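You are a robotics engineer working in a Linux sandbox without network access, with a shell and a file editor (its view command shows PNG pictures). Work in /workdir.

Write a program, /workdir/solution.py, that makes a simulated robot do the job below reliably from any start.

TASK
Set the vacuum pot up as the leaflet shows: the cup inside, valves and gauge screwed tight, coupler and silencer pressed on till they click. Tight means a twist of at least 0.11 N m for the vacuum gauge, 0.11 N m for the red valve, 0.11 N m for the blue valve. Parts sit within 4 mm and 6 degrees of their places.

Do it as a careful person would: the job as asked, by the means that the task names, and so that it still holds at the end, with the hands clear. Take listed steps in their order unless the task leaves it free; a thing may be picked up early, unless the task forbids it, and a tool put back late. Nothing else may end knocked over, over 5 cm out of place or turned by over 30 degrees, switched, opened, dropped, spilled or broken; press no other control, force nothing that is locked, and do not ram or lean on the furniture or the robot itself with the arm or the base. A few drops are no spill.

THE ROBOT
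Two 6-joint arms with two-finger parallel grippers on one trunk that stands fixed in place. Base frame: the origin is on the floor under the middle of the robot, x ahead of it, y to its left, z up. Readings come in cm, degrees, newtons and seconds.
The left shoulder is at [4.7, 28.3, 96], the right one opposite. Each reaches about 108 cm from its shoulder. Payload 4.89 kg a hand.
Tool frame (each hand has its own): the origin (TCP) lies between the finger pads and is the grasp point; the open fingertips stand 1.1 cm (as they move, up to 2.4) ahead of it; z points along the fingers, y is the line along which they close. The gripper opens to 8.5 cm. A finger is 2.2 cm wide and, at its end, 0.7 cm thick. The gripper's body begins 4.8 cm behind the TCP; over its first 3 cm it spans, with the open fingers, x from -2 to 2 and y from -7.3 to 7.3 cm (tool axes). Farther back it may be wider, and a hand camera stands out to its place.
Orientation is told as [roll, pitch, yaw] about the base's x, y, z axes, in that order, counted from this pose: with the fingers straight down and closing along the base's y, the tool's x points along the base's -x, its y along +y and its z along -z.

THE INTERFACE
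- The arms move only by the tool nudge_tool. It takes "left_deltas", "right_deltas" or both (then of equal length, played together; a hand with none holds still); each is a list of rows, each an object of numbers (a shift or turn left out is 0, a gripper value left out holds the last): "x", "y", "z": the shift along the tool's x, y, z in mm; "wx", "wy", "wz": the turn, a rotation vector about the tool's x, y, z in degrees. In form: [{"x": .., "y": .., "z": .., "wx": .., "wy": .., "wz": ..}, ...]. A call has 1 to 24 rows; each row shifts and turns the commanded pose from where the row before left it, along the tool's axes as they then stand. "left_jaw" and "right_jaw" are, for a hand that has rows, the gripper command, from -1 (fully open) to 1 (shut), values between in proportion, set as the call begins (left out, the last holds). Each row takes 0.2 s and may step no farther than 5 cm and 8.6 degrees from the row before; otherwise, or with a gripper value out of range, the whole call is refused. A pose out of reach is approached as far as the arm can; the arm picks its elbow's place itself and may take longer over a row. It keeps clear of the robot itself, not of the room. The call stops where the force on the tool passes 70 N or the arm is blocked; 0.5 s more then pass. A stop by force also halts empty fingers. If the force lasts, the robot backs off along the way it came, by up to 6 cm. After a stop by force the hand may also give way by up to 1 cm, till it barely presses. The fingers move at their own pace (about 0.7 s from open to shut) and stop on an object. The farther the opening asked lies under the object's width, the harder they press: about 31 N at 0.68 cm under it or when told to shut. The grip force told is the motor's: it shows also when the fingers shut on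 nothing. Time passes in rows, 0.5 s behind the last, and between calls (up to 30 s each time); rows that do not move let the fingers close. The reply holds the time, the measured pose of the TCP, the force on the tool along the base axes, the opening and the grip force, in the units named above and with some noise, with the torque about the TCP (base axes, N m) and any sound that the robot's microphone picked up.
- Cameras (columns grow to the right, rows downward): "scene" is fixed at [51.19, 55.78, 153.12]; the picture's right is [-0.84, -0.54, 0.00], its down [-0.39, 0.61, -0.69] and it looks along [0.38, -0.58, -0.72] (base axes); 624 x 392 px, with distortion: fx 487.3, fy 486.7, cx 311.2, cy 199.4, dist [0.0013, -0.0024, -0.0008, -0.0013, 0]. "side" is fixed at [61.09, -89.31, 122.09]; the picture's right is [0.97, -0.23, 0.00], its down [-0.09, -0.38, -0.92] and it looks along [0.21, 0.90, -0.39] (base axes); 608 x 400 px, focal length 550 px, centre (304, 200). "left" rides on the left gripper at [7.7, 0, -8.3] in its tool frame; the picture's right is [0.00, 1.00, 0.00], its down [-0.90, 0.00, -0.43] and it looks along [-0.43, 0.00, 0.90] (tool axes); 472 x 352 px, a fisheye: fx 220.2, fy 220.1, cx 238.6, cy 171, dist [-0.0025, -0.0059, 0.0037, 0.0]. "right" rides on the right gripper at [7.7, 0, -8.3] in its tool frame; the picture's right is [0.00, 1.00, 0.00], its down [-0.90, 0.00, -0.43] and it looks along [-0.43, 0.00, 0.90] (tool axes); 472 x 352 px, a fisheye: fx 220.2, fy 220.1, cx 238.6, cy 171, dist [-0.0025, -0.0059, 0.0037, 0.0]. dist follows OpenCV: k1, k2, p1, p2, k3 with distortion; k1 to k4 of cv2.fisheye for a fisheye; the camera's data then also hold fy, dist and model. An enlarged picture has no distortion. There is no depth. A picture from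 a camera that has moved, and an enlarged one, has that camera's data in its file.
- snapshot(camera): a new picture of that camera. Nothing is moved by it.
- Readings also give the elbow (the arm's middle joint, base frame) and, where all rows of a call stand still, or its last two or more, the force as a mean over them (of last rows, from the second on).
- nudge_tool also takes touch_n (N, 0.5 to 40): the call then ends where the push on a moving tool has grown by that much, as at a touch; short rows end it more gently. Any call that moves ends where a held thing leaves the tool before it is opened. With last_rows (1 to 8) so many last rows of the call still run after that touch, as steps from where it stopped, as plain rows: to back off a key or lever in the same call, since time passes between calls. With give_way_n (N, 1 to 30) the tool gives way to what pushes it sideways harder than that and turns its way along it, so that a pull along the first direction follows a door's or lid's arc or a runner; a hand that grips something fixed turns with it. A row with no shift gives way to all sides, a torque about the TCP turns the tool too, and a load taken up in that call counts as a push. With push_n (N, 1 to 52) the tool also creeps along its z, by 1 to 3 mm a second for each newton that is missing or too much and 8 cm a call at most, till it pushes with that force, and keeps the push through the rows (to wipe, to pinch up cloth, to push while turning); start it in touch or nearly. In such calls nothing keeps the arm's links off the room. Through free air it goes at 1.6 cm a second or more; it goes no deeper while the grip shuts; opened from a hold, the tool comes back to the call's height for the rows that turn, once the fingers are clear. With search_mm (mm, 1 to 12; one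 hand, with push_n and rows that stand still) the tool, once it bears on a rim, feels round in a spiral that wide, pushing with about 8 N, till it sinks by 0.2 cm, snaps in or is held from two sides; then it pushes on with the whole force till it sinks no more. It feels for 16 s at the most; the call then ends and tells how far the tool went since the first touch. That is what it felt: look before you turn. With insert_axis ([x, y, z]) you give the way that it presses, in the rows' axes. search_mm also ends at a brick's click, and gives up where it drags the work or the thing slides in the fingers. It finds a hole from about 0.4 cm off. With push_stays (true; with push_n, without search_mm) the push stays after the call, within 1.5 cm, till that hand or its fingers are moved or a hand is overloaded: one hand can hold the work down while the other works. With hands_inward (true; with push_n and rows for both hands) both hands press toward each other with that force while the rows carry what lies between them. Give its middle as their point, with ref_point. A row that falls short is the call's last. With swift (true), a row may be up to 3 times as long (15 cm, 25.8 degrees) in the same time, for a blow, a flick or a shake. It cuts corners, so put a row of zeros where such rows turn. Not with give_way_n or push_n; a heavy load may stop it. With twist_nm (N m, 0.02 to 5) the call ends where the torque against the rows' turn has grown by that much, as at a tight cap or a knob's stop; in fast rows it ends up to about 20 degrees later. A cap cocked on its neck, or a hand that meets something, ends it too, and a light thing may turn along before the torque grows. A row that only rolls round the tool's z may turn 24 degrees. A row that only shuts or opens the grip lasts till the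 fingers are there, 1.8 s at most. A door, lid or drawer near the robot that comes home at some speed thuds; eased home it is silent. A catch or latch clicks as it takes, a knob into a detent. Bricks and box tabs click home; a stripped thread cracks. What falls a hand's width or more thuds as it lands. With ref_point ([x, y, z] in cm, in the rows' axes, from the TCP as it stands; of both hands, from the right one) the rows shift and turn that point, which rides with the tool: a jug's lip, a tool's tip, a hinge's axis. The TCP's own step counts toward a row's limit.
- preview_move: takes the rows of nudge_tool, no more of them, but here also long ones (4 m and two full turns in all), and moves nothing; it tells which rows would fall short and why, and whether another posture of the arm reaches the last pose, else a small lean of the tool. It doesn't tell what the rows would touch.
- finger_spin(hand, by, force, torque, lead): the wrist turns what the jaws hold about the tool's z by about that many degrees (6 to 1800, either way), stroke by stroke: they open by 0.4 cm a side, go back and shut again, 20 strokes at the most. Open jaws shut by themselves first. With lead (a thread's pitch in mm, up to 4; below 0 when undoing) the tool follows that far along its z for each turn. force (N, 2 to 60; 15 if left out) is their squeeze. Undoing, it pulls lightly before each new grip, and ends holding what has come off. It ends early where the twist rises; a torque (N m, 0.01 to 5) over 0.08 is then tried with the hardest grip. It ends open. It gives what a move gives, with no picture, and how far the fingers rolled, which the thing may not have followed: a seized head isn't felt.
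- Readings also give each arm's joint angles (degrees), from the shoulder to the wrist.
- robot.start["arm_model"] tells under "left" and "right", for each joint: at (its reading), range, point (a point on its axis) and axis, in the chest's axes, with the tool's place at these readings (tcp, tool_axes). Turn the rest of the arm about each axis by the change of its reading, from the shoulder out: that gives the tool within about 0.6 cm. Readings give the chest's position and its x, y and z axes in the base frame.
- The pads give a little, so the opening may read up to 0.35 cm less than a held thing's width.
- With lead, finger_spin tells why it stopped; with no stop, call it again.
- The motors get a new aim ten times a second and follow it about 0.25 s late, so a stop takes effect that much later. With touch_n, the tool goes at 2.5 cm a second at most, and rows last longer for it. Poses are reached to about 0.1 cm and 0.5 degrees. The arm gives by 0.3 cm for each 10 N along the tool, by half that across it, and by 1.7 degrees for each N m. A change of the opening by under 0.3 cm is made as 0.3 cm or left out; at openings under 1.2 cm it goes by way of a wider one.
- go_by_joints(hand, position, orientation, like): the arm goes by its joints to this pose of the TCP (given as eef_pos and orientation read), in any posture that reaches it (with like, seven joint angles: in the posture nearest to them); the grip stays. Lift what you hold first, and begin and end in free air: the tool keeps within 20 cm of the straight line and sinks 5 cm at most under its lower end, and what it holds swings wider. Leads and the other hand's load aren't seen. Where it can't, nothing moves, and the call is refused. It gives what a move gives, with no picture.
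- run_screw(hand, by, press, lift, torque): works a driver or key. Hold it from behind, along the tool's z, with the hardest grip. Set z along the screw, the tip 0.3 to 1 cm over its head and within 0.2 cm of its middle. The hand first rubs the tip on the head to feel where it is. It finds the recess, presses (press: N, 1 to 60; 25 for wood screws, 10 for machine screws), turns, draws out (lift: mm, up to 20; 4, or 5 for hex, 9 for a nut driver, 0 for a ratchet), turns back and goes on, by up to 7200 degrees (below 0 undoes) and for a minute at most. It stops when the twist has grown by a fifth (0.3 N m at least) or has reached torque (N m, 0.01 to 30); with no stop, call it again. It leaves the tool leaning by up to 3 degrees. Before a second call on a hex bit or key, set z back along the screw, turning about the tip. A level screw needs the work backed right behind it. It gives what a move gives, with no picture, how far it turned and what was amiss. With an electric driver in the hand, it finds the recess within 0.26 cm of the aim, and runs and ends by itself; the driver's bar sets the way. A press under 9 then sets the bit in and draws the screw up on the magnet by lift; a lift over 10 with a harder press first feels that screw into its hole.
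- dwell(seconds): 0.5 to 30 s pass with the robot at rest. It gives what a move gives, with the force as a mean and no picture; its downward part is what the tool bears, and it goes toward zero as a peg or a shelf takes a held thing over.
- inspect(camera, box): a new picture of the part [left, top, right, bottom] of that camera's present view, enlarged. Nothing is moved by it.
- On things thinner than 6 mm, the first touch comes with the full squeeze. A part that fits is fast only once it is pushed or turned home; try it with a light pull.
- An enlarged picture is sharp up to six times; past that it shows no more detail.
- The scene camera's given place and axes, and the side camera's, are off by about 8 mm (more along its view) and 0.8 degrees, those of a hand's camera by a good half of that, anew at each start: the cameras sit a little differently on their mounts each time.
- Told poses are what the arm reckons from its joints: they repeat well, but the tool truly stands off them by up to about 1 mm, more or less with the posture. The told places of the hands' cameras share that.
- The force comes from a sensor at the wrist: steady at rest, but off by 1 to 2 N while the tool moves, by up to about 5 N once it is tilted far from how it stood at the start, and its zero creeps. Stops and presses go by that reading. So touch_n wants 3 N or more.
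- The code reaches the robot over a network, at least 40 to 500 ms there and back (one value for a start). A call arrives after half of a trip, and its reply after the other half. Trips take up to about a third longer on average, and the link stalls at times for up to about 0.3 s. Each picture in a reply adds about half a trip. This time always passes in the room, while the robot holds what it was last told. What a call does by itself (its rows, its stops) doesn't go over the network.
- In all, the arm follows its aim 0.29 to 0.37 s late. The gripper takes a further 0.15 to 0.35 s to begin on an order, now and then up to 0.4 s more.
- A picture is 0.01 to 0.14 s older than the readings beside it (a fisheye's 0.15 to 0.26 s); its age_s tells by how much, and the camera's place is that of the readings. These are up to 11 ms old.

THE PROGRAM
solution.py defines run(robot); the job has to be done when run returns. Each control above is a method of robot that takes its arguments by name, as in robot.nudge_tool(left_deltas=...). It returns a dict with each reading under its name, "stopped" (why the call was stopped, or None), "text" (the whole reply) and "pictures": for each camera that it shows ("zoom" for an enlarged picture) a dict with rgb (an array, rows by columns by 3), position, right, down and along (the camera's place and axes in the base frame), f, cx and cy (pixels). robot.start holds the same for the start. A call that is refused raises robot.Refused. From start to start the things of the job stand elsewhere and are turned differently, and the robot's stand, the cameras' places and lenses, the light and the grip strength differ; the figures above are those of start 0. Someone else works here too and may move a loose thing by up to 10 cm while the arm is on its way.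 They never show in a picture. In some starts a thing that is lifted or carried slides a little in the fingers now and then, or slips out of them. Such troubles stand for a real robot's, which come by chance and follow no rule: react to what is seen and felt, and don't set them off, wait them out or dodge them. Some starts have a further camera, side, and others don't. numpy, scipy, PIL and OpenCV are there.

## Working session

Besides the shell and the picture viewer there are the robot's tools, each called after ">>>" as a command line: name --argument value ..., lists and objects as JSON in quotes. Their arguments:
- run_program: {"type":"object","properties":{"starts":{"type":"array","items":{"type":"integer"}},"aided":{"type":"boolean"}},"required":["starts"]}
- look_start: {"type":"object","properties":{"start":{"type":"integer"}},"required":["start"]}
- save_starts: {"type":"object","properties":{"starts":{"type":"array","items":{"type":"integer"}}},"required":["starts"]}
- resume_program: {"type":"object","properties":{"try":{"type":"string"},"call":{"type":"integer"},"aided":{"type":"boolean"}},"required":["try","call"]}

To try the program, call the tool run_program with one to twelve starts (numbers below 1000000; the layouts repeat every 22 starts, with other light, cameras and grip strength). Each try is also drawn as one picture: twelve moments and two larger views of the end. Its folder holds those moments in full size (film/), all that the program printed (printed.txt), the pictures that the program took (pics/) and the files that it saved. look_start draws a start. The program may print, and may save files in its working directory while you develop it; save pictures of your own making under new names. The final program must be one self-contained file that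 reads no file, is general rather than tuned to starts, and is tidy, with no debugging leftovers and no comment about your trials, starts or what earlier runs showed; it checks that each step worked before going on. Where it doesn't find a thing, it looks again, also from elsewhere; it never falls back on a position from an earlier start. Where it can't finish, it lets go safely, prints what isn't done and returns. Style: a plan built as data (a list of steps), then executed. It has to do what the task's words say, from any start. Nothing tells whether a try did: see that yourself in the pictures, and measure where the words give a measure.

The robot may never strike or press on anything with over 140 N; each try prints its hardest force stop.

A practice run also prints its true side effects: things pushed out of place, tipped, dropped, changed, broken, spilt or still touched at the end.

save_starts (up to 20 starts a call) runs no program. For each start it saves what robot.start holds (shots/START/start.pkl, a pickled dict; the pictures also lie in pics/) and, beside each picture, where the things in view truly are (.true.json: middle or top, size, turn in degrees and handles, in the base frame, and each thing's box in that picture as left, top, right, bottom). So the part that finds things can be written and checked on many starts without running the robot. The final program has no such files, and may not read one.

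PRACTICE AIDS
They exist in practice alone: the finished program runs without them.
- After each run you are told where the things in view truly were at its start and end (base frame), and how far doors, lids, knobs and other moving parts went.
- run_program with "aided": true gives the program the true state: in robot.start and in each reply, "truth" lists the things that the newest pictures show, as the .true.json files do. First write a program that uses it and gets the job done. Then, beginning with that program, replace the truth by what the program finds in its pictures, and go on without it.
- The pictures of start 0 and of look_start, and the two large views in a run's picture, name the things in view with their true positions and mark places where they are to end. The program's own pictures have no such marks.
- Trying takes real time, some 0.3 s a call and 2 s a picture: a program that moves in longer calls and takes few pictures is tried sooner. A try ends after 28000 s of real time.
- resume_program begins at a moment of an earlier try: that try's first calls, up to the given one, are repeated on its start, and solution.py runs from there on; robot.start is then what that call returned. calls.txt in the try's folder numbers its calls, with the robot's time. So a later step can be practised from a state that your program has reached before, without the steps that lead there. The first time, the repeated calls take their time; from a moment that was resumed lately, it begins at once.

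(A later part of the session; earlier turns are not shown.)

```bash
cd /workdir && ls -la src dev | head -100 && wc -l src/*.py && cat dev/b.sh
```

```text
dev:
total 172
drwxr-xr-x 2 agent agent 4096 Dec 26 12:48 .
drwxr-xr-x 8 agent agent 4096 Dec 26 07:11 ..
-rwxr-xr-x 1 agent agent   76 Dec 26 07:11 b.sh
-rw-r--r-- 1 agent agent 1817 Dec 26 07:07 cal1.py
-rw-r--r-- 1 agent agent 1341 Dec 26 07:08 cal2.py
-rw-r--r-- 1 agent agent 1502 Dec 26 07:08 dim1.py
-rw-r--r-- 1 agent agent 2253 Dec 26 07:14 dim2.py
-rw-r--r-- 1 agent agent 1634 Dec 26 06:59 e1.py
-rw-r--r-- 1 agent agent 1497 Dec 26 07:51 e10.py
-rw-r--r-- 1 agent agent 1778 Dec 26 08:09 e11.py
-rw-r--r-- 1 agent agent  872 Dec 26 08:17 e12.py
-rw-r--r-- 1 agent agent 1143 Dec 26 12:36 e13.py
-rw-r--r-- 1 agent agent 2088 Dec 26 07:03 e2.py
-rw-r--r-- 1 agent agent 1124 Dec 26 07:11 e3.py
-rw-r--r-- 1 agent agent 1087 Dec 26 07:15 e4.py
-rw-r--r-- 1 agent agent 2741 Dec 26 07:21 e5.py
-rw-r--r-- 1 agent agent  144 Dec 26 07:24 e6.py
-rw-r--r-- 1 agent agent 1319 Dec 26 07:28 e7.py
-rw-r--r-- 1 agent agent  408 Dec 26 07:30 e8.py
-rw-r--r-- 1 agent agent  299 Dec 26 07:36 e9.py
-rw-r--r-- 1 agent agent  704 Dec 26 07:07 f1.py
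-rw-r--r-- 1 agent agent 6047 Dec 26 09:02 hooks.py
-rw-r--r-- 1 agent agent 4027 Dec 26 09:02 hooks_old.py
-rw-r--r-- 1 agent agent 1259 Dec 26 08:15 lay.py
-rwxr-xr-x 1 agent agent  191 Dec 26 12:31 lg.sh
-rw-r--r-- 1 agent agent 3898 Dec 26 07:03 lib0.py
-rw-r--r-- 1 agent agent  176 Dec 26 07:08 mountL0.npy
-rw-r--r-- 1 agent agent 4690 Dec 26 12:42 off.py
-rw-r--r-- 1 agent agent  786 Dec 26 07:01 sheet.py
-rw-r--r-- 1 agent agent 1672 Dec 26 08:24 t1.py
-rw-r--r-- 1 agent agent  962 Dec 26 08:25 t2.py
-rw-r--r-- 1 agent agent  650 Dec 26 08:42 t3.py
-rw-r--r-- 1 agent agent  930 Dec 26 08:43 t4.py
-rw-r--r-- 1 agent agent 1767 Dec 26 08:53 t5.py
-rw-r--r-- 1 agent agent 1274 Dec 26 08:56 t6.py
-rw-r--r-- 1 agent agent 1326 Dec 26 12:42 t7.py
-rw-r--r-- 1 agent agent  904 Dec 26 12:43 t8.py
-rw-r--r-- 1 agent agent  752 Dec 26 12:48 t9.py
-rw-r--r-- 1 agent agent 4995 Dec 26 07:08 vis0.py
-rw-r--r-- 1 agent agent 1126 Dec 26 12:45 x.py

src:
total 116
drwxr-xr-x 2 agent agent  4096 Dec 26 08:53 .
drwxr-xr-x 8 agent agent  4096 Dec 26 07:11 ..
-rw-r--r-- 1 agent agent  2363 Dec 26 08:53 a_base.py
-rw-r--r-- 1 agent agent  6516 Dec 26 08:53 b_arm.py
-rw-r--r-- 1 agent agent  9626 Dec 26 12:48 c_view.py
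-rw-r--r-- 1 agent agent 12535 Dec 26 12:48 d_shape.py
-rw-r--r-- 1 agent agent  6094 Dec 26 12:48 e_fit.py
-rw-r--r-- 1 agent agent 14007 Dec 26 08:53 f_find.py
-rw-r--r-- 1 agent agent 13555 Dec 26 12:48 g_plan.py
-rw-r--r-- 1 agent agent 13553 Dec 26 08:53 h_work.py
-rw-r--r-- 1 agent agent  9382 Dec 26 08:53 i_steps.py
   99 src/a_base.py
  157 src/b_arm.py
  207 src/c_view.py
  245 src/d_shape.py
  128 src/e_fit.py
  294 src/f_find.py
  274 src/g_plan.py
  296 src/h_work.py
  225 src/i_steps.py
 1925 total
#!/bin/bash
cd /workdir; cat src/[a-y]_*.py dev/hooks.py "$@" > solution.py
```

```bash
cd /workdir && cat src/a_base.py src/b_arm.py
```

```text
import math
import re
from collections import Counter
from dataclasses import dataclass, field, replace
from functools import lru_cache
from itertools import chain, combinations, islice, product

import cv2
import numpy as np
from scipy.spatial import cKDTree
from scipy.spatial.transform import Rotation

SIDES = ("left", "right")
X, Y, UP = np.eye(3)


class Trouble(Exception):
    """A step did not come out as it should."""


# ---------------------------------------------------------------- geometry

def unit(v):
    v = np.asarray(v, float)
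    return v / (np.linalg.norm(v, axis=-1, keepdims=True) + 1e-12)


def flat(v):
    return np.asarray(v, float) * [1, 1, 0]


def span(a, b):
    """Level distance between two points."""
    return math.hypot(a[0] - b[0], a[1] - b[1])


def heading(degrees):
    return np.array([math.cos(math.radians(degrees)), math.sin(math.radians(degrees)), 0.0])


def bearing(v):
    return math.degrees(math.atan2(v[1], v[0]))


def between(a, b):
    """Angle between two directions, in degrees."""
    return math.degrees(math.acos(np.clip(unit(a) @ unit(b), -1, 1)))


def wrap(degrees):
    return (degrees + 180) % 360 - 180


def turn(rotvec):
    """Matrix (or stack of matrices) of a rotation vector in degrees."""
    return Rotation.from_rotvec(rotvec, degrees=True).as_matrix()


def turn_of(matrix):
    return Rotation.from_matrix(matrix).as_rotvec(degrees=True)


def axes(z, x):
    """Axes with the given z, and with x as near to the given one as can be."""
    z = unit(z)
    y = unit(np.cross(z, x))
    return np.column_stack([np.cross(y, z), y, z])


@dataclass
class Pose:
    p: np.ndarray
    R: np.ndarray = field(default_factory=lambda: np.eye(3))

    def __post_init__(self):
        self.p = np.array(self.p, float)

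    def __matmul__(self, other):
        return Pose(self.p + self.R @ other.p, self.R @ other.R)

    def __call__(self, points):
        return self.p + np.asarray(points, float) @ self.R.T

    def local(self, points):
        return (np.asarray(points, float) - self.p) @ self.R

    def inverse(self):
        return Pose(-self.R.T @ self.p, self.R.T)

    def shifted(self, by):
        return Pose(self.p + by, self.R)

    def at_height(self, z):
        return Pose([self.p[0], self.p[1], z], self.R)

    @property
    def axis(self):
        return self.R[:, 2]


# ---------------------------------------------------------------- arms

FULL_OPENING = 8.5
PAD_HALF, PAD_LENGTH = 1.1, 3.74
ROLL_LIMIT = 168.0
CAMERA = Pose([7.7, 0, -8.3], axes([-0.431, 0, 0.902], Y))
FINGERS_DOWN = np.diag([-1.0, 1.0, -1.0])
BALL = unit([corner for corner in product((-1, 0, 1), (-1, 0, 1), (-1, 0)) if any(corner)])


def tip_depth(opening):
    """How far the fingertips stand ahead of the TCP; they swing on 5.75 cm links."""
    return math.sqrt(5.75 ** 2 - (opening / 2 - 0.57) ** 2) - 3.3


class Link:
    """The robot's controls, with the newest readings."""

    def __init__(self, robot):
        self.robot = robot
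        self.readings = robot.start
        self.clicked = False

    def call(self, control, **arguments):
        reply = getattr(self.robot, control)(**arguments)
        if "left_eef_pos" in reply:
            self.readings = reply
        self.clicked |= bool(re.search(r"heard:.*(snap|click)", reply["text"]))
        return reply


class Arm:
    """One arm: its kinematics, its readings and its plain moves."""

    def __init__(self, link, side):
        self.link, self.side = link, side
        model = link.robot.start["arm_model"][side]
        base, shoulder, _, elbow, wrist1, wrist2, wrist3 = np.array(model["point"], float)
        across = unit(model["axis"][1])
        self.base = base + link.readings["chest position"]
        self.upper = np.linalg.norm(np.cross(elbow - shoulder, across))
        self.fore = np.linalg.norm(np.cross(wrist1 - elbow, across))
        self.offset = (wrist2 - base) @ across
        self.knuckle = abs((wrist3 - wrist2) @ unit(model["axis"][5]))
        self.hand = abs((model["tcp"] - wrist2) @ unit(model["axis"][6]))
        self.aim = self.pose
        self.parking = Pose([48, 1.25 * self.base[1], 105], FINGERS_DOWN)
        self.mount, self.cast = np.zeros(6), np.zeros(3)

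    def read(self, name):
        return self.link.readings[f"{self.side}_{name}"]

    @property
    def pose(self):
        R = Rotation.from_euler("xyz", self.read("orientation"), degrees=True).as_matrix()
        return Pose(self.read("eef_pos"), R @ FINGERS_DOWN)

    @property
    def opening(self):
        return self.read("width")

    @property
    def force(self):
        return np.array(self.read("wrist_force"), float)

    def outward(self, point):
        return unit(flat(point - self.base))

    def leaning(self, p, tilt):
        """The tool at a point, with its fingers tilted outwards from straight down."""
        out = self.outward(p)
        return Pose(p, turn(np.cross(out, UP) * tilt) @ axes(-UP, -out))

    def wrist(self, p, z):
        """For a TCP and finger direction: the wrist's centre, the shoulder's axis, the knuckle's."""
        centre = p - self.hand * z
        lean = math.degrees(math.asin(np.clip(self.offset / span(centre, self.base), -1, 1)))
        across = heading(bearing(centre - self.base) - lean + 90)
        return centre, across, unit(np.cross(z, across))

    def roll(self, pose):
        knuckle = self.wrist(pose.p, pose.axis)[2]
        return math.degrees(math.atan2(knuckle @ pose.R[:, 1], -knuckle @ pose.R[:, 0]))

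    def with_roll(self, p, z, roll):
        return Pose(p, axes(z, -self.wrist(p, z)[2]) @ turn(UP * roll))

    def slack(self, pose):
        """How much reach is left at a pose (cm); negative where the arm can't take it."""
        centre, across, knuckle = self.wrist(pose.p, pose.axis)
        if abs(self.roll(pose)) > ROLL_LIMIT or abs(across @ pose.axis) > 0.9:
            return -99.0
        stretch = np.linalg.norm(np.cross(centre - self.knuckle * knuckle - self.base, across))
        return self.upper + self.fore - stretch

    def bulk(self, pose):
        """Points round the wrist's housings."""
        centre, across, knuckle = self.wrist(pose.p, pose.axis)
        hubs = centre - self.knuckle * knuckle + np.outer([-8, 0, 8], across)
        return (np.vstack([hubs, centre])[:, None] + 7 * BALL).reshape(-1, 3)

    def leg(self, a, b, step, swing):
        """Poses from a to b: straight for the TCP, and the way round that the wrist allows."""
        roll_a, roll_b = self.roll(a), self.roll(b)
        tip, whole = unit(np.cross(a.axis, b.axis)) * between(a.axis, b.axis), turn_of(a.R.T @ b.R)

        def directly(t):
            return Pose(a.p + t * (b.p - a.p), a.R @ turn(whole * t))

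        def by_roll(t):
            return self.with_roll(a.p + t * (b.p - a.p), turn(tip * t) @ a.axis, roll_a + t * (roll_b - roll_a))

        probe = np.linspace(0, 1, 5)
        rolls = [self.roll(directly(t)) for t in probe]
        at = directly if np.linalg.norm(whole) < 100 and np.abs(np.diff(rolls)).max() < 60 else by_roll
        angle = 4 * max(np.linalg.norm(turn_of(at(s).R.T @ at(t).R)) for s, t in zip(probe, probe[1:]))
        count = max(1, math.ceil(max(np.linalg.norm(b.p - a.p) / step, angle / swing)))
        return [at(t) for t in np.arange(1, count + 1) / count]

    def route(self, stops, start=None, step=4.5, swing=7.8):
        poses = [start or self.aim]
        for stop in stops:
            poses += self.leg(poses[-1], stop, step, swing)
        return poses[1:]

    def rows(self, poses):
        rows = []
        for a, b in zip([self.aim] + poses, poses):
            numbers = np.r_[10 * a.local(b.p), turn_of(a.R.T @ b.R)].round(4)
            rows.append(dict(zip(("x", "y", "z", "wx", "wy", "wz"), map(float, numbers))))
        return rows

    def play(self, poses, opening=None, **options):
        """Follows the poses, a row for each, until the end or a stop. Gives the last reply."""
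        if opening is not None:
            options[f"{self.side}_jaw"] = float(np.clip(1 - 2 * opening / FULL_OPENING, -1, 1))
        for first in range(0, len(poses), 24):
            batch = poses[first:first + 24]
            reply = self.link.call("nudge_tool", **{f"{self.side}_deltas": self.rows(batch)}, **options)
            self.aim = batch[-1]
            if reply["stopped"] or "out of reach" in reply["text"] or "push_n" in options:
                self.aim = self.pose
                break
        return reply

    def go(self, *stops, step=4.5, swing=7.8, rest=0, **options):
        poses = self.route(stops, step=step, swing=swing)
        reply = self.play(poses + poses[-1:] * rest, **options)
        if rest:
            self.aim = self.pose
        return reply

    def grip(self, opening):
        self.play([self.aim], opening=opening)
        return self.opening
```

```bash
cd /workdir && cat src/c_view.py src/d_shape.py src/e_fit.py
```

```text
# ---------------------------------------------------------------- pictures

INDEPENDENT_EDGES = 30


class View:
    """An enlarged picture from a hand camera, with that camera's corrected place."""

    def __init__(self, picture, tool, opening, mount, cast):
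        self.rgb = picture["rgb"].astype(np.float32)
        self.size = np.array(self.rgb.shape[1::-1])
        self.tool, self.opening = tool, opening
        self.fingers = (fingers(round(opening, 1)), tool @ FINGER_FRAME)
        self.told = Pose(picture["position"], axes(picture["along"], picture["right"]))
        self.f, self.centre = picture["f"], np.array([picture["cx"], picture["cy"]])
        self.blurred = {}
        self.remount(mount)
        red, green, blue = np.moveaxis(self.soft(1.0) + 6, -1, 0)
        self.tints = np.log(np.dstack([red / green, blue / green, (red + green + blue) / 255])) - np.float32(cast)

    def remount(self, mount):
        """mount: the camera's shift (cm) and turn (degrees) on the hand, in tool axes."""
        self.camera = Pose(self.told.p + self.tool.R @ mount[:3],
                           turn(self.tool.R @ mount[3:]) @ self.told.R)

    def project(self, points):
        q = self.camera.local(points)
        return q[..., :2] / np.maximum(q[..., 2:], 0.5) * self.f + self.centre

    def pixels(self, length, at):
        """How many pixels a length makes at a place."""
        return length * self.f / np.linalg.norm(at - self.camera.p, axis=-1)

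    def shows(self, pixels, border=3):
        return ((pixels > border) & (pixels < self.size - 1 - border)).all(-1)

    def soft(self, sigma):
        if sigma not in self.blurred:
            self.blurred[sigma] = cv2.GaussianBlur(self.rgb, (0, 0), sigma)
        return self.blurred[sigma]

    def normals(self, points, tangents):
        """Pixels of points on edges, and the directions across these edges in the picture."""
        pixels = self.project(points)
        along = unit(self.project(points + 0.01 * tangents) - pixels)
        return pixels, along[..., ::-1] * [1, -1]

    def find_edges(self, pixels, normals, reach):
        """The best edge within reach of each pixel, along its normal, and its contrast."""
        steps = np.arange(-reach - 1, reach + 1.01, 0.5)
        profile = sample(self.soft(1.0), pixels[:, None] + normals[:, None] * steps[:, None])
        slope = np.linalg.norm(profile[:, 2:] - profile[:, :-2], axis=2)
        steps = steps[1:-1]
        peak = (slope[:, 1:-1] >= slope[:, :-2]) & (slope[:, 1:-1] >= slope[:, 2:])
        worth = np.sqrt(slope[:, 1:-1]) * peak * (1 - 0.6 * (steps[1:-1] / reach) ** 2)
        k, i = worth.argmax(1) + 1, np.arange(len(pixels))
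        a, b, c = slope[i, k - 1], slope[i, k], slope[i, k + 1]
        fine = np.clip(0.5 * (a - c) / np.minimum(a - 2 * b + c, -1e-6), -1, 1)
        return pixels + normals * (steps[k] + 0.5 * fine)[:, None], b * peak[i, k - 1]

    def edge_score(self, pixels, normals, scale):
        """How well each of a batch of outlines lies on edges: 0 to 1."""
        image = self.soft(scale)
        step = sample(image, pixels + scale * normals) - sample(image, pixels - scale * normals)
        contrast = np.sqrt((step * step).sum(-1))
        return (contrast / (contrast + 14) * self.shows(pixels)).mean(-1)


def sample(image, pixels):
    pixels = np.clip(pixels, -9, 9999).astype(np.float32)
    return cv2.remap(image, pixels, None, cv2.INTER_LINEAR, borderMode=cv2.BORDER_REPLICATE)


def camera_of(tool):
    return tool @ CAMERA


def enlarge(arm, point, radius):
    """An enlarged picture of a ball of that radius round the point."""
    lens = arm.link.robot.start["pictures"][arm.side]
    height, width = lens["rgb"].shape[:2]
    q = camera_of(arm.pose).local(point)
    middle = unit(q[:2]) * math.radians(between(q, UP)) * lens["f"] + [lens["cx"], lens["cy"]]
    half = max(lens["f"] * math.atan(radius / np.linalg.norm(q)), 25)
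    middle = np.clip(middle, half, np.array([width, height]) - half)
    box = [int(round(n)) for n in (*(middle - half), *(middle + half))]
    picture = arm.link.call("inspect", camera=arm.side, box=box)["pictures"]["zoom"]
    return View(picture, arm.pose, arm.opening, arm.mount, arm.cast)


def search(score, start, spread, rounds=8, batch=240):
    """Cross-entropy search for the best value of a score that takes a batch of guesses."""
    random = np.random.default_rng(1)
    best, mean, cover = np.array(start, float), np.array(start, float), np.diag(np.square(spread, dtype=float))
    for _ in range(rounds):
        guesses = np.vstack([best, random.multivariate_normal(mean, cover, batch, check_valid="ignore")])
        scores = score(guesses)
        elite = guesses[np.argsort(-scores)[:batch // 10]]
        best, mean = elite[0], elite.mean(0)
        cover = 0.75 * np.atleast_2d(np.cov(elite.T)) + 0.25 * cover
    return best, scores.max()


def polish(outline, start, reaches, prior, tolerance=0.0):
    """Fits outline(x), a list of (view, points, tangents), to the edges in the views.

    prior(x) gives further misses, which are to stay small too. Returns x and the share of the
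    outline that then lies on an edge, within the tolerance (cm)."""
    x = np.array(start, float)
    for reach in reaches:
        found = []
        for view, points, tangents in outline(x):
            pixels, normals = view.normals(points, tangents)
            edges, contrast = view.find_edges(pixels, normals, reach)
            shown = view.shows(pixels)
            found.append((edges, normals, np.clip((contrast - 3) / 6, 0, 1) * shown, shown))

        def misses(x):
            return np.concatenate([((edges - view.project(points)) * normals).sum(1)
                                   for (view, points, _), (edges, normals, _, _) in zip(outline(x), found)])

        clear, shown = (np.concatenate([f[i] for f in found]) for i in (2, 3))
        now, own = misses(x), prior(x)
        steps = 1e-3 * np.eye(len(x))
        slopes = np.column_stack([np.r_[misses(x + step) - now, prior(x + step) - own] for step in steps]) / 1e-3
        change = np.zeros(len(x))
        for _ in range(8):
            left = now + slopes[:len(now)] @ change
            trust = clear * math.sqrt(INDEPENDENT_EDGES / len(now)) / np.hypot(1, left / max(0.6, reach / 4))
            weights = np.r_[trust, np.ones(len(own))]
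            change = np.linalg.lstsq(slopes * weights[:, None], -np.r_[now, own] * weights, rcond=None)[0]
        x = x + change
    close = np.concatenate([np.maximum(1.5, view.pixels(tolerance, points)) for view, points, _ in outline(x)])
    return x, ((np.abs(misses(x)) < close) & (clear > 0.2)).sum() / max(shown.sum(), 0.5 * len(shown))


def line(a, b, count):
    a, b = np.array(a, float), np.array(b, float)
    t = (np.arange(count)[:, None] + 0.5) / count
    return a + t * (b - a), np.tile(unit(b - a), (count, 1))


def joined(pieces):
    return tuple(np.concatenate(column) for column in zip(*pieces))


def pad_outline(opening, signs):
    """The edges of the finger pads that the hand's own camera sees, in the tool frame."""
    y, tip = opening / 2, tip_depth(opening)
    front, rear = tip - 0.5, tip - PAD_LENGTH
    points, tangents = joined([
        line([-1.1, y, front], [-1.1, y, rear + 0.3], 24),
        line([-0.65, y, tip], [0.65, y, tip], 14),
        line([1.09, y + 0.152, front], [1.09, y + 0.152, rear + 0.3], 24),
        line([1.09, y + 0.657, front], [1.09, y + 0.657, rear + 0.7], 24),
        line([1.09, y + 0.25, rear], [1.09, y + 0.55, rear], 8)])
    return joined([(points * [1, s, 1], tangents * [1, s, 1]) for s in signs])


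def mount_from_fingers(shots):
    """The camera's true seat on the hand, from (view, finger signs) pairs that show the pads."""
    outlines = []
    for view, signs in shots:
        view.remount(np.zeros(6))
        points, tangents = pad_outline(view.opening, signs)
        outlines.append((view, view.tool(points), tangents @ view.tool.R.T))

    def score(shifts, scale):
        total = 0
        for view, points, tangents in outlines:
            pixels = view.project(points - (shifts @ view.tool.R.T)[:, None])
            total += view.edge_score(pixels, view.normals(points, tangents)[1], scale)
        return total

    def outline(mount):
        for view, _, _ in outlines:
            view.remount(mount)
        return outlines

    seeds = [search(lambda s: score(s, 5.0), CAMERA.axis * depth, [0.45] * 3, 6, 400)[0]
             for depth in (-1.0, 0.0, 1.0)]
    shifts = [search(lambda s: score(s, 2.0), seed, [0.12] * 3, 5) for seed in seeds]
    shift = max(shifts, key=lambda found: found[1])[0]
    return polish(outline, np.r_[shift, 0, 0, 0], (6, 4, 3, 2, 2), lambda mount: 0.2 * mount)


def colour_cast(view):
    """How the colours of a view that shows the table differ from the usual ones."""
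    tints, (tone, tolerance) = view.tints[::4, ::4].reshape(-1, 3), COLOURS["table"]
    middle = np.array(tone)
    for _ in range(3):
        middle = np.median(tints[np.argsort(-likeness(tints, middle, tolerance))[:len(tints) // 4]], 0)
    return middle - tone


def calibrate(arm):
    """Finds how the hand's camera sits; tells how much of the pads' outline was seen."""
    shots = []
    for opening, groups in ((2.0, [(-1, 1)]), (FULL_OPENING, [(-1,), (1,)])):
        arm.grip(opening)
        for signs in groups:
            middle = [0, np.mean(signs) * (opening / 2 + 0.3), tip_depth(opening) - 1.9]
            shots.append((enlarge(arm, arm.pose(middle), 2.7), signs))
    arm.mount, share = mount_from_fingers(shots)
    return share



# ---------------------------------------------------------------- shapes (cm; z is a thing's axis)

# Colour: middle and half-width of log(red / green), log(blue / green) and log(brightness / table's).
COLOURS = {
    "table": ((-0.17, -0.17, -0.20), (0.15, 0.16, 1.10)),
    "wood": ((0.33, -0.38, -0.05), (0.18, 0.20, 0.90)),
    "steel": ((0.05, -0.06, 0.10), (0.12, 0.12, 1.30)),
    "white": ((0.04, -0.04, 0.76), (0.14, 0.14, 0.50)),
    "black": ((0.02, -0.03, -0.95), (0.16, 0.18, 0.65)),
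    "brass": ((0.28, -1.10, -0.30), (0.20, 0.42, 1.20)),
    "bronze": ((0.42, -0.68, -0.38), (0.16, 0.22, 0.80)),
    "red": ((1.12, -0.14, -0.20), (0.45, 0.20, 1.00)),
    "rubber": ((0.81, -0.43, -0.15), (0.30, 0.22, 0.90)),
    "pink": ((0.64, 0.16, 0.35), (0.28, 0.18, 0.70)),
    "blue": ((-0.40, 0.59, -0.20), (0.35, 0.36, 1.10)),
}
GAP_CAP = 3.0


def circle(count):
    angles = 2 * np.pi * (np.arange(count) + 0.5) / count
    return np.column_stack([np.cos(angles), np.sin(angles), np.zeros(count)])


def scatter(count):
    """Points spread evenly over the unit square, as two columns."""
    k = np.arange(count)[:, None]
    return (k + 0.5) / count, k * 0.618034 % 1


def polygon_gap(corners, points):
    """Signed distance of points from a polygon."""
    sides = np.roll(corners, -1, 0) - corners
    x, y = points[:, :1] - corners[:, 0], points[:, 1:2] - corners[:, 1]
    dx, dy = sides.T
    t = np.clip((x * dx + y * dy) / (dx * dx + dy * dy), 0, 1)
    crossed = ((y < 0) != (y < dy)) & ((x * dy < y * dx) == (dy > 0))
    return np.sqrt(((x - t * dx) ** 2 + (y - t * dy) ** 2).min(1)) * (1 - 2 * (crossed.sum(1) % 2))


class Turned:
    """A solid of revolution. profile: its corners (radius, height, colour of the face that follows),
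    outwards along the bottom and then upwards; rims: the corners that show as edges."""

    def __init__(self, profile, rims=(), hub=(0, 0, 0)):
        self.corners = np.array([corner[:2] for corner in profile], float)
        self.colours = [corner[2] if corner[2:] else None for corner in profile]
        self.rims, self.hub = self.corners[list(rims)], np.array(hub, float)
        self.section = np.where(self.corners[:, :1] == 0, self.corners - [9, 0], self.corners)
        self.hull = np.vstack([self.hub + r * circle(20) + z * UP for r, z in self.corners])

    def faces(self):
        for a, b, colour in zip(self.corners, np.roll(self.corners, -1, 0), self.colours):
            if a[0] + b[0] > 0:
                yield a, b - a, colour

    def gap(self, points):
        q = points - self.hub
        return polygon_gap(self.section, np.column_stack([np.hypot(q[:, 0], q[:, 1]), q[:, 2]]))

    def skin(self, density):
        for (r, z), (dr, dz), colour in self.faces():
            area = math.pi * (2 * r + dr) * math.hypot(dr, dz)
            t, angle = scatter(math.ceil(area * density(colour)) + 5)
            out = np.hstack([np.cos(2 * np.pi * angle), np.sin(2 * np.pi * angle), 0 * t])
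            yield self.hub + (r + t * dr) * out + (z + t * dz) * UP, unit(dz * out - dr * UP), colour

    def edges(self, eye):
        for r, z in self.rims:
            out = circle(int(np.clip(30 * r, 16, 90)))
            yield self.hub + r * out + z * UP, np.cross(UP, out)
        eye = eye - self.hub
        for (r, z), (dr, dz), colour in self.faces():
            if colour and dz > 0.5:
                cosine = (r + dr / dz * (eye[2] - z)) / max(math.hypot(*eye[:2]), 1e-6)
                for sign in (-1, 1) if abs(cosine) < 0.95 else ():
                    out = heading(bearing(eye) + sign * math.degrees(math.acos(cosine)))
                    foot = self.hub + r * out + z * UP
                    yield line(foot, foot + dr * out + dz * UP, int(dz / 0.16))


class Prism:
    """A convex polygon (anticlockwise) drawn out from one height to another."""

    def __init__(self, corners, low, high, colour=None):
        self.corners, self.low, self.high, self.colour = np.array(corners, float), low, high, colour
        self.foot = np.column_stack([self.corners, np.full(len(corners), low)])
        self.rise = (high - low) * UP
        self.hull = np.vstack([self.foot, self.foot + self.rise])

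    def sides(self):
        return zip(self.foot, np.roll(self.foot, -1, 0))

    def gap(self, points):
        across = polygon_gap(self.corners, points)
        along = np.maximum(self.low - points[:, 2], points[:, 2] - self.high)
        return np.where((across > 0) & (along > 0), np.hypot(across, along), np.maximum(across, along))

    def skin(self, density):
        middle = self.foot.mean(0)
        for a, b in self.sides():
            s, t = scatter(math.ceil(np.linalg.norm(np.cross(b - a, self.rise)) * density(self.colour)))
            yield a + s * (b - a) + t * self.rise, unit(np.cross(b - a, UP)) + 0 * s, self.colour
            s, t = scatter(math.ceil(np.cross(a - middle, b - middle)[2] / 2 * density(self.colour)))
            fan = middle + np.sqrt(s) * (a + t * (b - a) - middle)
            yield fan, -UP + 0 * s, self.colour
            yield fan + self.rise, UP + 0 * s, self.colour

    def edges(self, eye=None, spacing=0.25):
        for a, b in self.sides():
            for start, end in ((a, b), (a + self.rise, b + self.rise), (a, a + self.rise)):
                yield line(start, end, int(np.clip(np.linalg.norm(end - start) / spacing, 2, 30)))


def block(x, y, z, colour=None):
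    return Prism([(x[0], y[0]), (x[1], y[0]), (x[1], y[1]), (x[0], y[1])], *z, colour)


def rod(radius, low, high, hub=(0, 0, 0)):
    return Turned([(0, low), (radius, low), (radius, high), (0, high)], hub=hub)


class Shape:
    """A thing's solid, with spots on its skin to compare with pictures.

    keyed: whether a turn about its axis shows. stress: colours that count for more."""

    def __init__(self, pieces, keyed=False, stress=None):
        self.pieces, self.keyed = pieces, keyed
        self.boxes = [(piece.hull.min(0) - GAP_CAP, piece.hull.max(0) + GAP_CAP) for piece in pieces]
        self.hull = np.vstack([piece.hull for piece in pieces])
        self.height = self.hull[:, 2].max()
        self.middle = UP * self.height / 2
        self.radius = np.linalg.norm(self.hull - self.middle, axis=1).max()
        if stress is not None:
            self.spots, self.normals, self.tones, self.tolerances = self.dotted(stress)

    def dotted(self, stress, count=320):
        def faces(scale):
            return [face for piece in self.pieces
                    for face in piece.skin(lambda colour: scale * stress.get(colour, 1)) if face[2]]

        scale = 20 * count / sum(len(spots) for spots, _, _ in faces(20))
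        return joined([(spots, normals, *(np.tile(c, (len(spots), 1)) for c in COLOURS[colour]))
                       for spots, normals, colour in faces(scale)])

    def gap(self, points):
        gaps = np.full(len(points), GAP_CAP)
        for piece, (low, high) in zip(self.pieces, self.boxes):
            near = ((points > low) & (points < high)).all(1)
            if near.any():
                gaps[near] = np.minimum(gaps[near], piece.gap(points[near]))
        return gaps

    def edges(self, eye):
        return joined([edge for piece in self.pieces for edge in piece.edges(eye)])


def gap(points, solids):
    """How far points are from the nearest of the (shape, pose) pairs, up to GAP_CAP."""
    listed = points.reshape(-1, 3)
    gaps = np.full(len(listed), GAP_CAP)
    for shape, pose in solids:
        near = ((listed - pose(shape.middle)) ** 2).sum(1) < (shape.radius + GAP_CAP) ** 2
        if near.any():
            gaps[near] = np.minimum(gaps[near], shape.gap(pose.local(listed[near])))
    return gaps.reshape(points.shape[:-1])


def in_sight(points, eye, solids):
    """Which of the points the eye sees past the solids."""
    way, left = unit(eye - points), np.linalg.norm(eye - points, axis=1) - 1
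    seen, gone = np.ones(len(points), bool), np.full(len(points), 0.12)
    for _ in range(32):
        live = np.flatnonzero(seen & (gone < left))
        gaps = gap(points[live] + way[live] * gone[live, None], solids)
        seen[live] = gaps > -0.04
        gone[live] += np.maximum(gaps + 0.07, 0.14)
    return seen


def valve_shape(colour):
    hexagon = [1.08 * heading(60 * k)[:2] for k in range(6)]
    return Shape([
        Prism(hexagon, 0, 1.1, "steel"), Prism(hexagon, 3.3, 4.3, "steel"),
        Turned([(0, 1.1), (0.9, 1.1, "steel"), (1.08, 1.72), (1.12, 1.72, colour), (1.12, 2.62),
                (1.08, 2.62, "steel"), (0.9, 3.3), (0, 3.3)], rims=(3, 4)),
        Turned([(0, 4.3), (0.4, 4.3, "brass"), (0.4, 5.25), (0.3, 5.4, "brass"), (0, 5.4)], rims=(3,)),
        block((1.14, 1.6), (-0.48, 0.48), (0.9, 3.78), colour)],
        keyed=True, stress={colour: 2.5, "brass": 6})


def stud_shape(name, washer):
    return Turned([(0, 1.2), (1.65, 1.2), (1.65, 1.3, washer), (1.02, 1.3), (1.0, 1.7, "brass"), (0.5, 1.7, "brass"),
                   (0.5, 2.5), (0.4, 2.65, "brass"), (0, 2.65)], rims=(2, 7), hub=STUDS[name])


STUDS = {"gauge": 4.5 * heading(90), "blue valve": 4.5 * heading(210), "red valve": 4.5 * heading(330)}
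SHAPES = {
    "pot": Shape([Turned([(0, 0), (7.4, 0), (7.4, 8.1), (8.06, 8.1), (8.06, 8.5, "steel"), (7.15, 8.5),
                          (7.15, 0.9), (3.24, 0.9), (3.24, 2.15, "steel"), (2.5, 2.15), (2.5, 0.9, "steel"),
                          (0, 0.9)], rims=(4, 5, 8))], stress={}),
    "gasket": Shape([Turned([(8.15, 0), (8.65, 0, "rubber"), (8.65, 1.8, "rubber"), (8.4, 1.8, "rubber"),
                             (8.15, 1.5), (8.15, 1.08, "rubber"), (7.0, 1.08), (7.0, 0.7), (8.15, 0.7)],
                            rims=(1, 2, 6, 7))], stress={}),
    "lid": Shape([Turned([(0, 0), (8.02, 0), (8.02, 1.2), (0, 1.2)], rims=(2,)),
                  Turned([(0, 1.2), (1.2, 1.2, "black"), (1.2, 3.3, "black"), (0.9, 3.6, "black"), (0, 3.6)]),
                  stud_shape("gauge", "black"), stud_shape("blue valve", "blue"), stud_shape("red valve", "red")],
                 keyed=True, stress={"red": 4, "blue": 4, "brass": 2}),
    "cup": Shape([Turned([(0, 0), (2.3, 0), (2.86, 6), (2.66, 6), (2.5, 4.3, "pink"), (0, 4.3)],
                         rims=(1, 2, 3, 4))], stress={}),
    "gauge": Shape([Turned([(0, 0), (0.45, 0, "brass"), (0.92, 0, "brass"), (0.92, 1.2), (0.68, 1.2, "brass"),
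                            (0.68, 3.2, "black"), (2.15, 3.2, "black"), (2.48, 3.6, "black"), (2.48, 5.03),
                            (2.53, 5.03), (2.53, 5.45), (2.23, 5.33, "white"), (0, 5.33)],
                           rims=(2, 7, 9, 10, 11))], stress={"white": 2, "brass": 2}),
    "red valve": valve_shape("red"),
    "blue valve": valve_shape("blue"),
    "silencer": Shape([Turned([(0, 0), (0.45, 0, "brass"), (0.87, 0, "brass"), (0.87, 1.35), (0.82, 1.35, "bronze"),
                               (0.58, 3.3), (0.35, 3.5, "bronze"), (0, 3.5)], rims=(1, 2, 3, 6))],
                      stress={"brass": 1.5}),
    "coupler": Shape([Turned([(0, 0), (0.45, 0, "steel"), (0.95, 0), (1.02, 0.25, "steel"), (1.02, 1.65),
                              (0.95, 1.65, "steel"), (0.95, 2.3, "steel"), (0.42, 2.75), (0.42, 2.95, "steel"),
                              (0.38, 4.5, "steel"), (0, 4.5)], rims=(1, 2, 3, 4, 6, 8, 9))], stress={}),
    "board": Shape([block((-14.5, 14.5), (-2.5, 2.5), (0, 0.9), "wood")]
                   + [rod(radius, 0.9, 1.9, (x, 0, 0)) for x, radius in
                      ((-8.5, 0.4), (-2.0, 0.4), (3.45, 0.4), (8.4, 0.3), (12.9, 0.3))], keyed=True, stress={}),
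}

# The fingers' frame: its x is the tool's y, its y the tool's z.
FINGER_FRAME = Pose(np.zeros(3), np.column_stack([Y, UP, X]))
HAND_BODY = Shape([block((-2.1, 2.1), (-4.2, 4.2), (-11.4, -4.8)), rod(3.9, -20, -9.5), rod(6.0, -30, -18.5),
                   block((-5.5, -3.0), (-1.9, 1.9), (-13.1, -9.5)), block((3.0, 10.3), (-2.0, 2.0), (-12.4, -7.8))])


@lru_cache
def fingers(opening):
    y, tip = opening / 2, tip_depth(opening)
    outlines = [([(y, tip), (y, tip - PAD_LENGTH), (y + 0.66, tip - PAD_LENGTH), (y + 0.66, tip)], PAD_HALF),
                ([(y + 0.6, tip - 0.7), (y + 0.2, tip - 4.6), (y + 1.9, tip - 4.6), (y + 1.45, tip - 0.9)], PAD_HALF),
                ([(y + 0.3, tip - 3.9), (0.8, -5.0), (0.8, -9.0), (6.8, -9.0), (6.8, -6.6),
                  (y + 3.4, tip - 4.3), (y + 1.7, tip - 3.2)], 1.95)]
    return Shape([Prism((np.array(corners) * [sign, 1])[::sign], -half, half)
                  for corners, half in outlines for sign in (1, -1)])


# ---------------------------------------------------------------- fitting a shape to pictures

@dataclass
class Sighting:
    pose: Pose
    colour: float = 0.0
    outline: float = 0.0

    @property
    def worth(self):
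        return self.colour + self.outline


def likeness(tints, tones, tolerances):
    return 1 / (1 + (((tints - tones) / tolerances) ** 2).sum(-1) ** 2)


def colour_match(shape, turns, places, views, usable, every=1):
    """For a batch of poses: how well the skin's colours, and not its surroundings', match the views.

    usable(view, pixels, every) tells which of the spots may be looked at."""
    spots, normals, tones, tolerances = (a[::every].astype(np.float32) for a in (
        shape.spots, shape.normals, shape.tones, shape.tolerances))
    middles, turns = places + turns @ shape.middle, np.swapaxes(turns, 1, 2).astype(np.float32)
    inside, around, seen, beside, whole = np.zeros((5, len(places)))
    for view in views:
        k = np.flatnonzero(view.shows(view.project(middles), -view.pixels(shape.radius / 2, middles)[:, None]))
        if not len(k):
            continue
        points, outwards = spots @ turns[k] + places[k, None].astype(np.float32), normals @ turns[k]
        facing = (outwards @ unit(view.camera.p - middles[k])[..., None].astype(np.float32))[..., 0]
        pixels = view.project(points)
        shown = view.shows(pixels) * usable(view, pixels, every)
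        front, limb = np.maximum(facing, 0), shown * (np.abs(facing) < 0.3)
        halo = view.project(points + 0.35 * outwards)
        inside[k] += (front * shown * likeness(sample(view.tints, pixels), tones, tolerances)).sum(1)
        around[k] += (limb * likeness(sample(view.tints, halo), tones, tolerances)).sum(1)
        seen[k] += (front * shown).sum(1)
        beside[k] += limb.sum(1)
        whole[k] = np.maximum(whole[k], front.sum(1))
    return inside / np.maximum(seen, 0.3 * whole + 1e-6) - 0.5 * around / (beside + 3)


FINE = ((0.7, 0.06),)


class Fit:
    """Fits a shape to views near a guess.

    spread: how far off the guess may be, along and about the axes of frame (cm, degrees).
    held: solids that are in the way in the last view only. hues: what colours count beside edges."""

    def __init__(self, shape, guess, views, others, spread, frame=np.eye(3), held=(), hues=1.0):
        self.shape, self.guess, self.pose, self.views = shape, guess, guess, views
        self.spread, self.frame, self.hues = np.array(spread, float), frame, hues
        self.blocking = {view: others + [view.fingers] for view in views}
        self.blocking[views[-1]] += held

    def nudged(self, x):
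        """Turns and places of the pose shifted by x[:3] and turned about its middle by x[3:]."""
        rotvec, axis = x[..., 3:] @ self.frame.T, self.pose.axis
        if not self.shape.keyed:
            rotvec = rotvec - (rotvec @ axis)[..., None] * axis
        turns = turn(rotvec) @ self.pose.R
        return turns, self.pose(self.shape.middle) + x[..., :3] @ self.frame.T - turns @ self.shape.middle

    def moved(self, x):
        return Pose(*self.nudged(x)[::-1])

    def strayed(self, turns, places):
        shift = places + turns @ self.shape.middle - self.guess(self.shape.middle)
        tip = np.degrees(np.cross(self.guess.axis, turns[..., 2]))
        return np.concatenate([shift @ self.frame, tip @ self.frame], -1) / self.spread

    def cues(self):
        """Which spots each view has in sight, and the edges that it shows."""
        shape, pose = self.shape, self.pose
        lifted, spots, edges = pose(shape.spots + 0.05 * shape.normals), {}, []
        for view in self.views:
            eye, others = view.camera.p, self.blocking[view]
            averted = shape.normals @ pose.R.T @ unit(eye - pose.p) < 0.3
            spots[view] = in_sight(lifted, eye, others) & (averted | in_sight(lifted, eye, [(shape, pose)]))
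            points, tangents = shape.edges(pose.local(eye))
            seen = view.shows(view.project(pose(points))) & in_sight(pose(points), eye, [(shape, pose)] + others)
            if seen.sum() > 10:
                edges.append((view, points[seen], tangents[seen]))
        return (lambda view, _, every: spots[view][::every]), edges

    def roughly(self, scale, blur):
        usable, edges = self.cues()

        def score(xs):
            turns, places = self.nudged(xs)
            total = self.hues and self.hues * colour_match(self.shape, turns, places, self.views, usable, 2)
            for view, points, tangents in edges:
                pixels = view.project(points @ np.swapaxes(turns, 1, 2) + places[:, None])
                across = view.normals(self.pose(points), tangents @ self.pose.R.T)[1]
                width = round(max(1.0, view.pixels(blur, self.pose.p)))
                total += view.edge_score(pixels, across, width) / len(edges)
            return total - 0.004 * (self.strayed(turns, places) ** 2).sum(1)

        self.pose = self.moved(search(score, np.zeros(6), self.spread * scale, 7, 160)[0])

    def denied(self, worth):
        """Whether enough of the thing would be in sight, and yet is not seen with that worth."""
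        edges = self.cues()[1]
        whole = len(self.shape.edges(self.pose.local(self.views[0].camera.p))[0])
        return sum(len(points) for _, points, _ in edges) > 0.2 * whole and self.sighting(FINE).worth < worth

    def sighting(self, stages=((1.0, 0.12), (0.35, 0.05))):
        for scale, blur in stages:
            self.roughly(scale, blur)
        usable, edges = self.cues()
        if not edges:
            return Sighting(self.pose)

        def outline(x):
            there = self.moved(x)
            return [(view, there(points), tangents @ there.R.T) for view, points, tangents in edges]

        def prior(x):
            return np.r_[self.strayed(*self.nudged(x)), 0.3 * x / self.spread]

        x, share = polish(outline, np.zeros(6), (5, 4, 3), prior, 0.06)
        pose = self.moved(x)
        return Sighting(pose, colour_match(self.shape, pose.R[None], pose.p[None], self.views, usable)[0], share)
```

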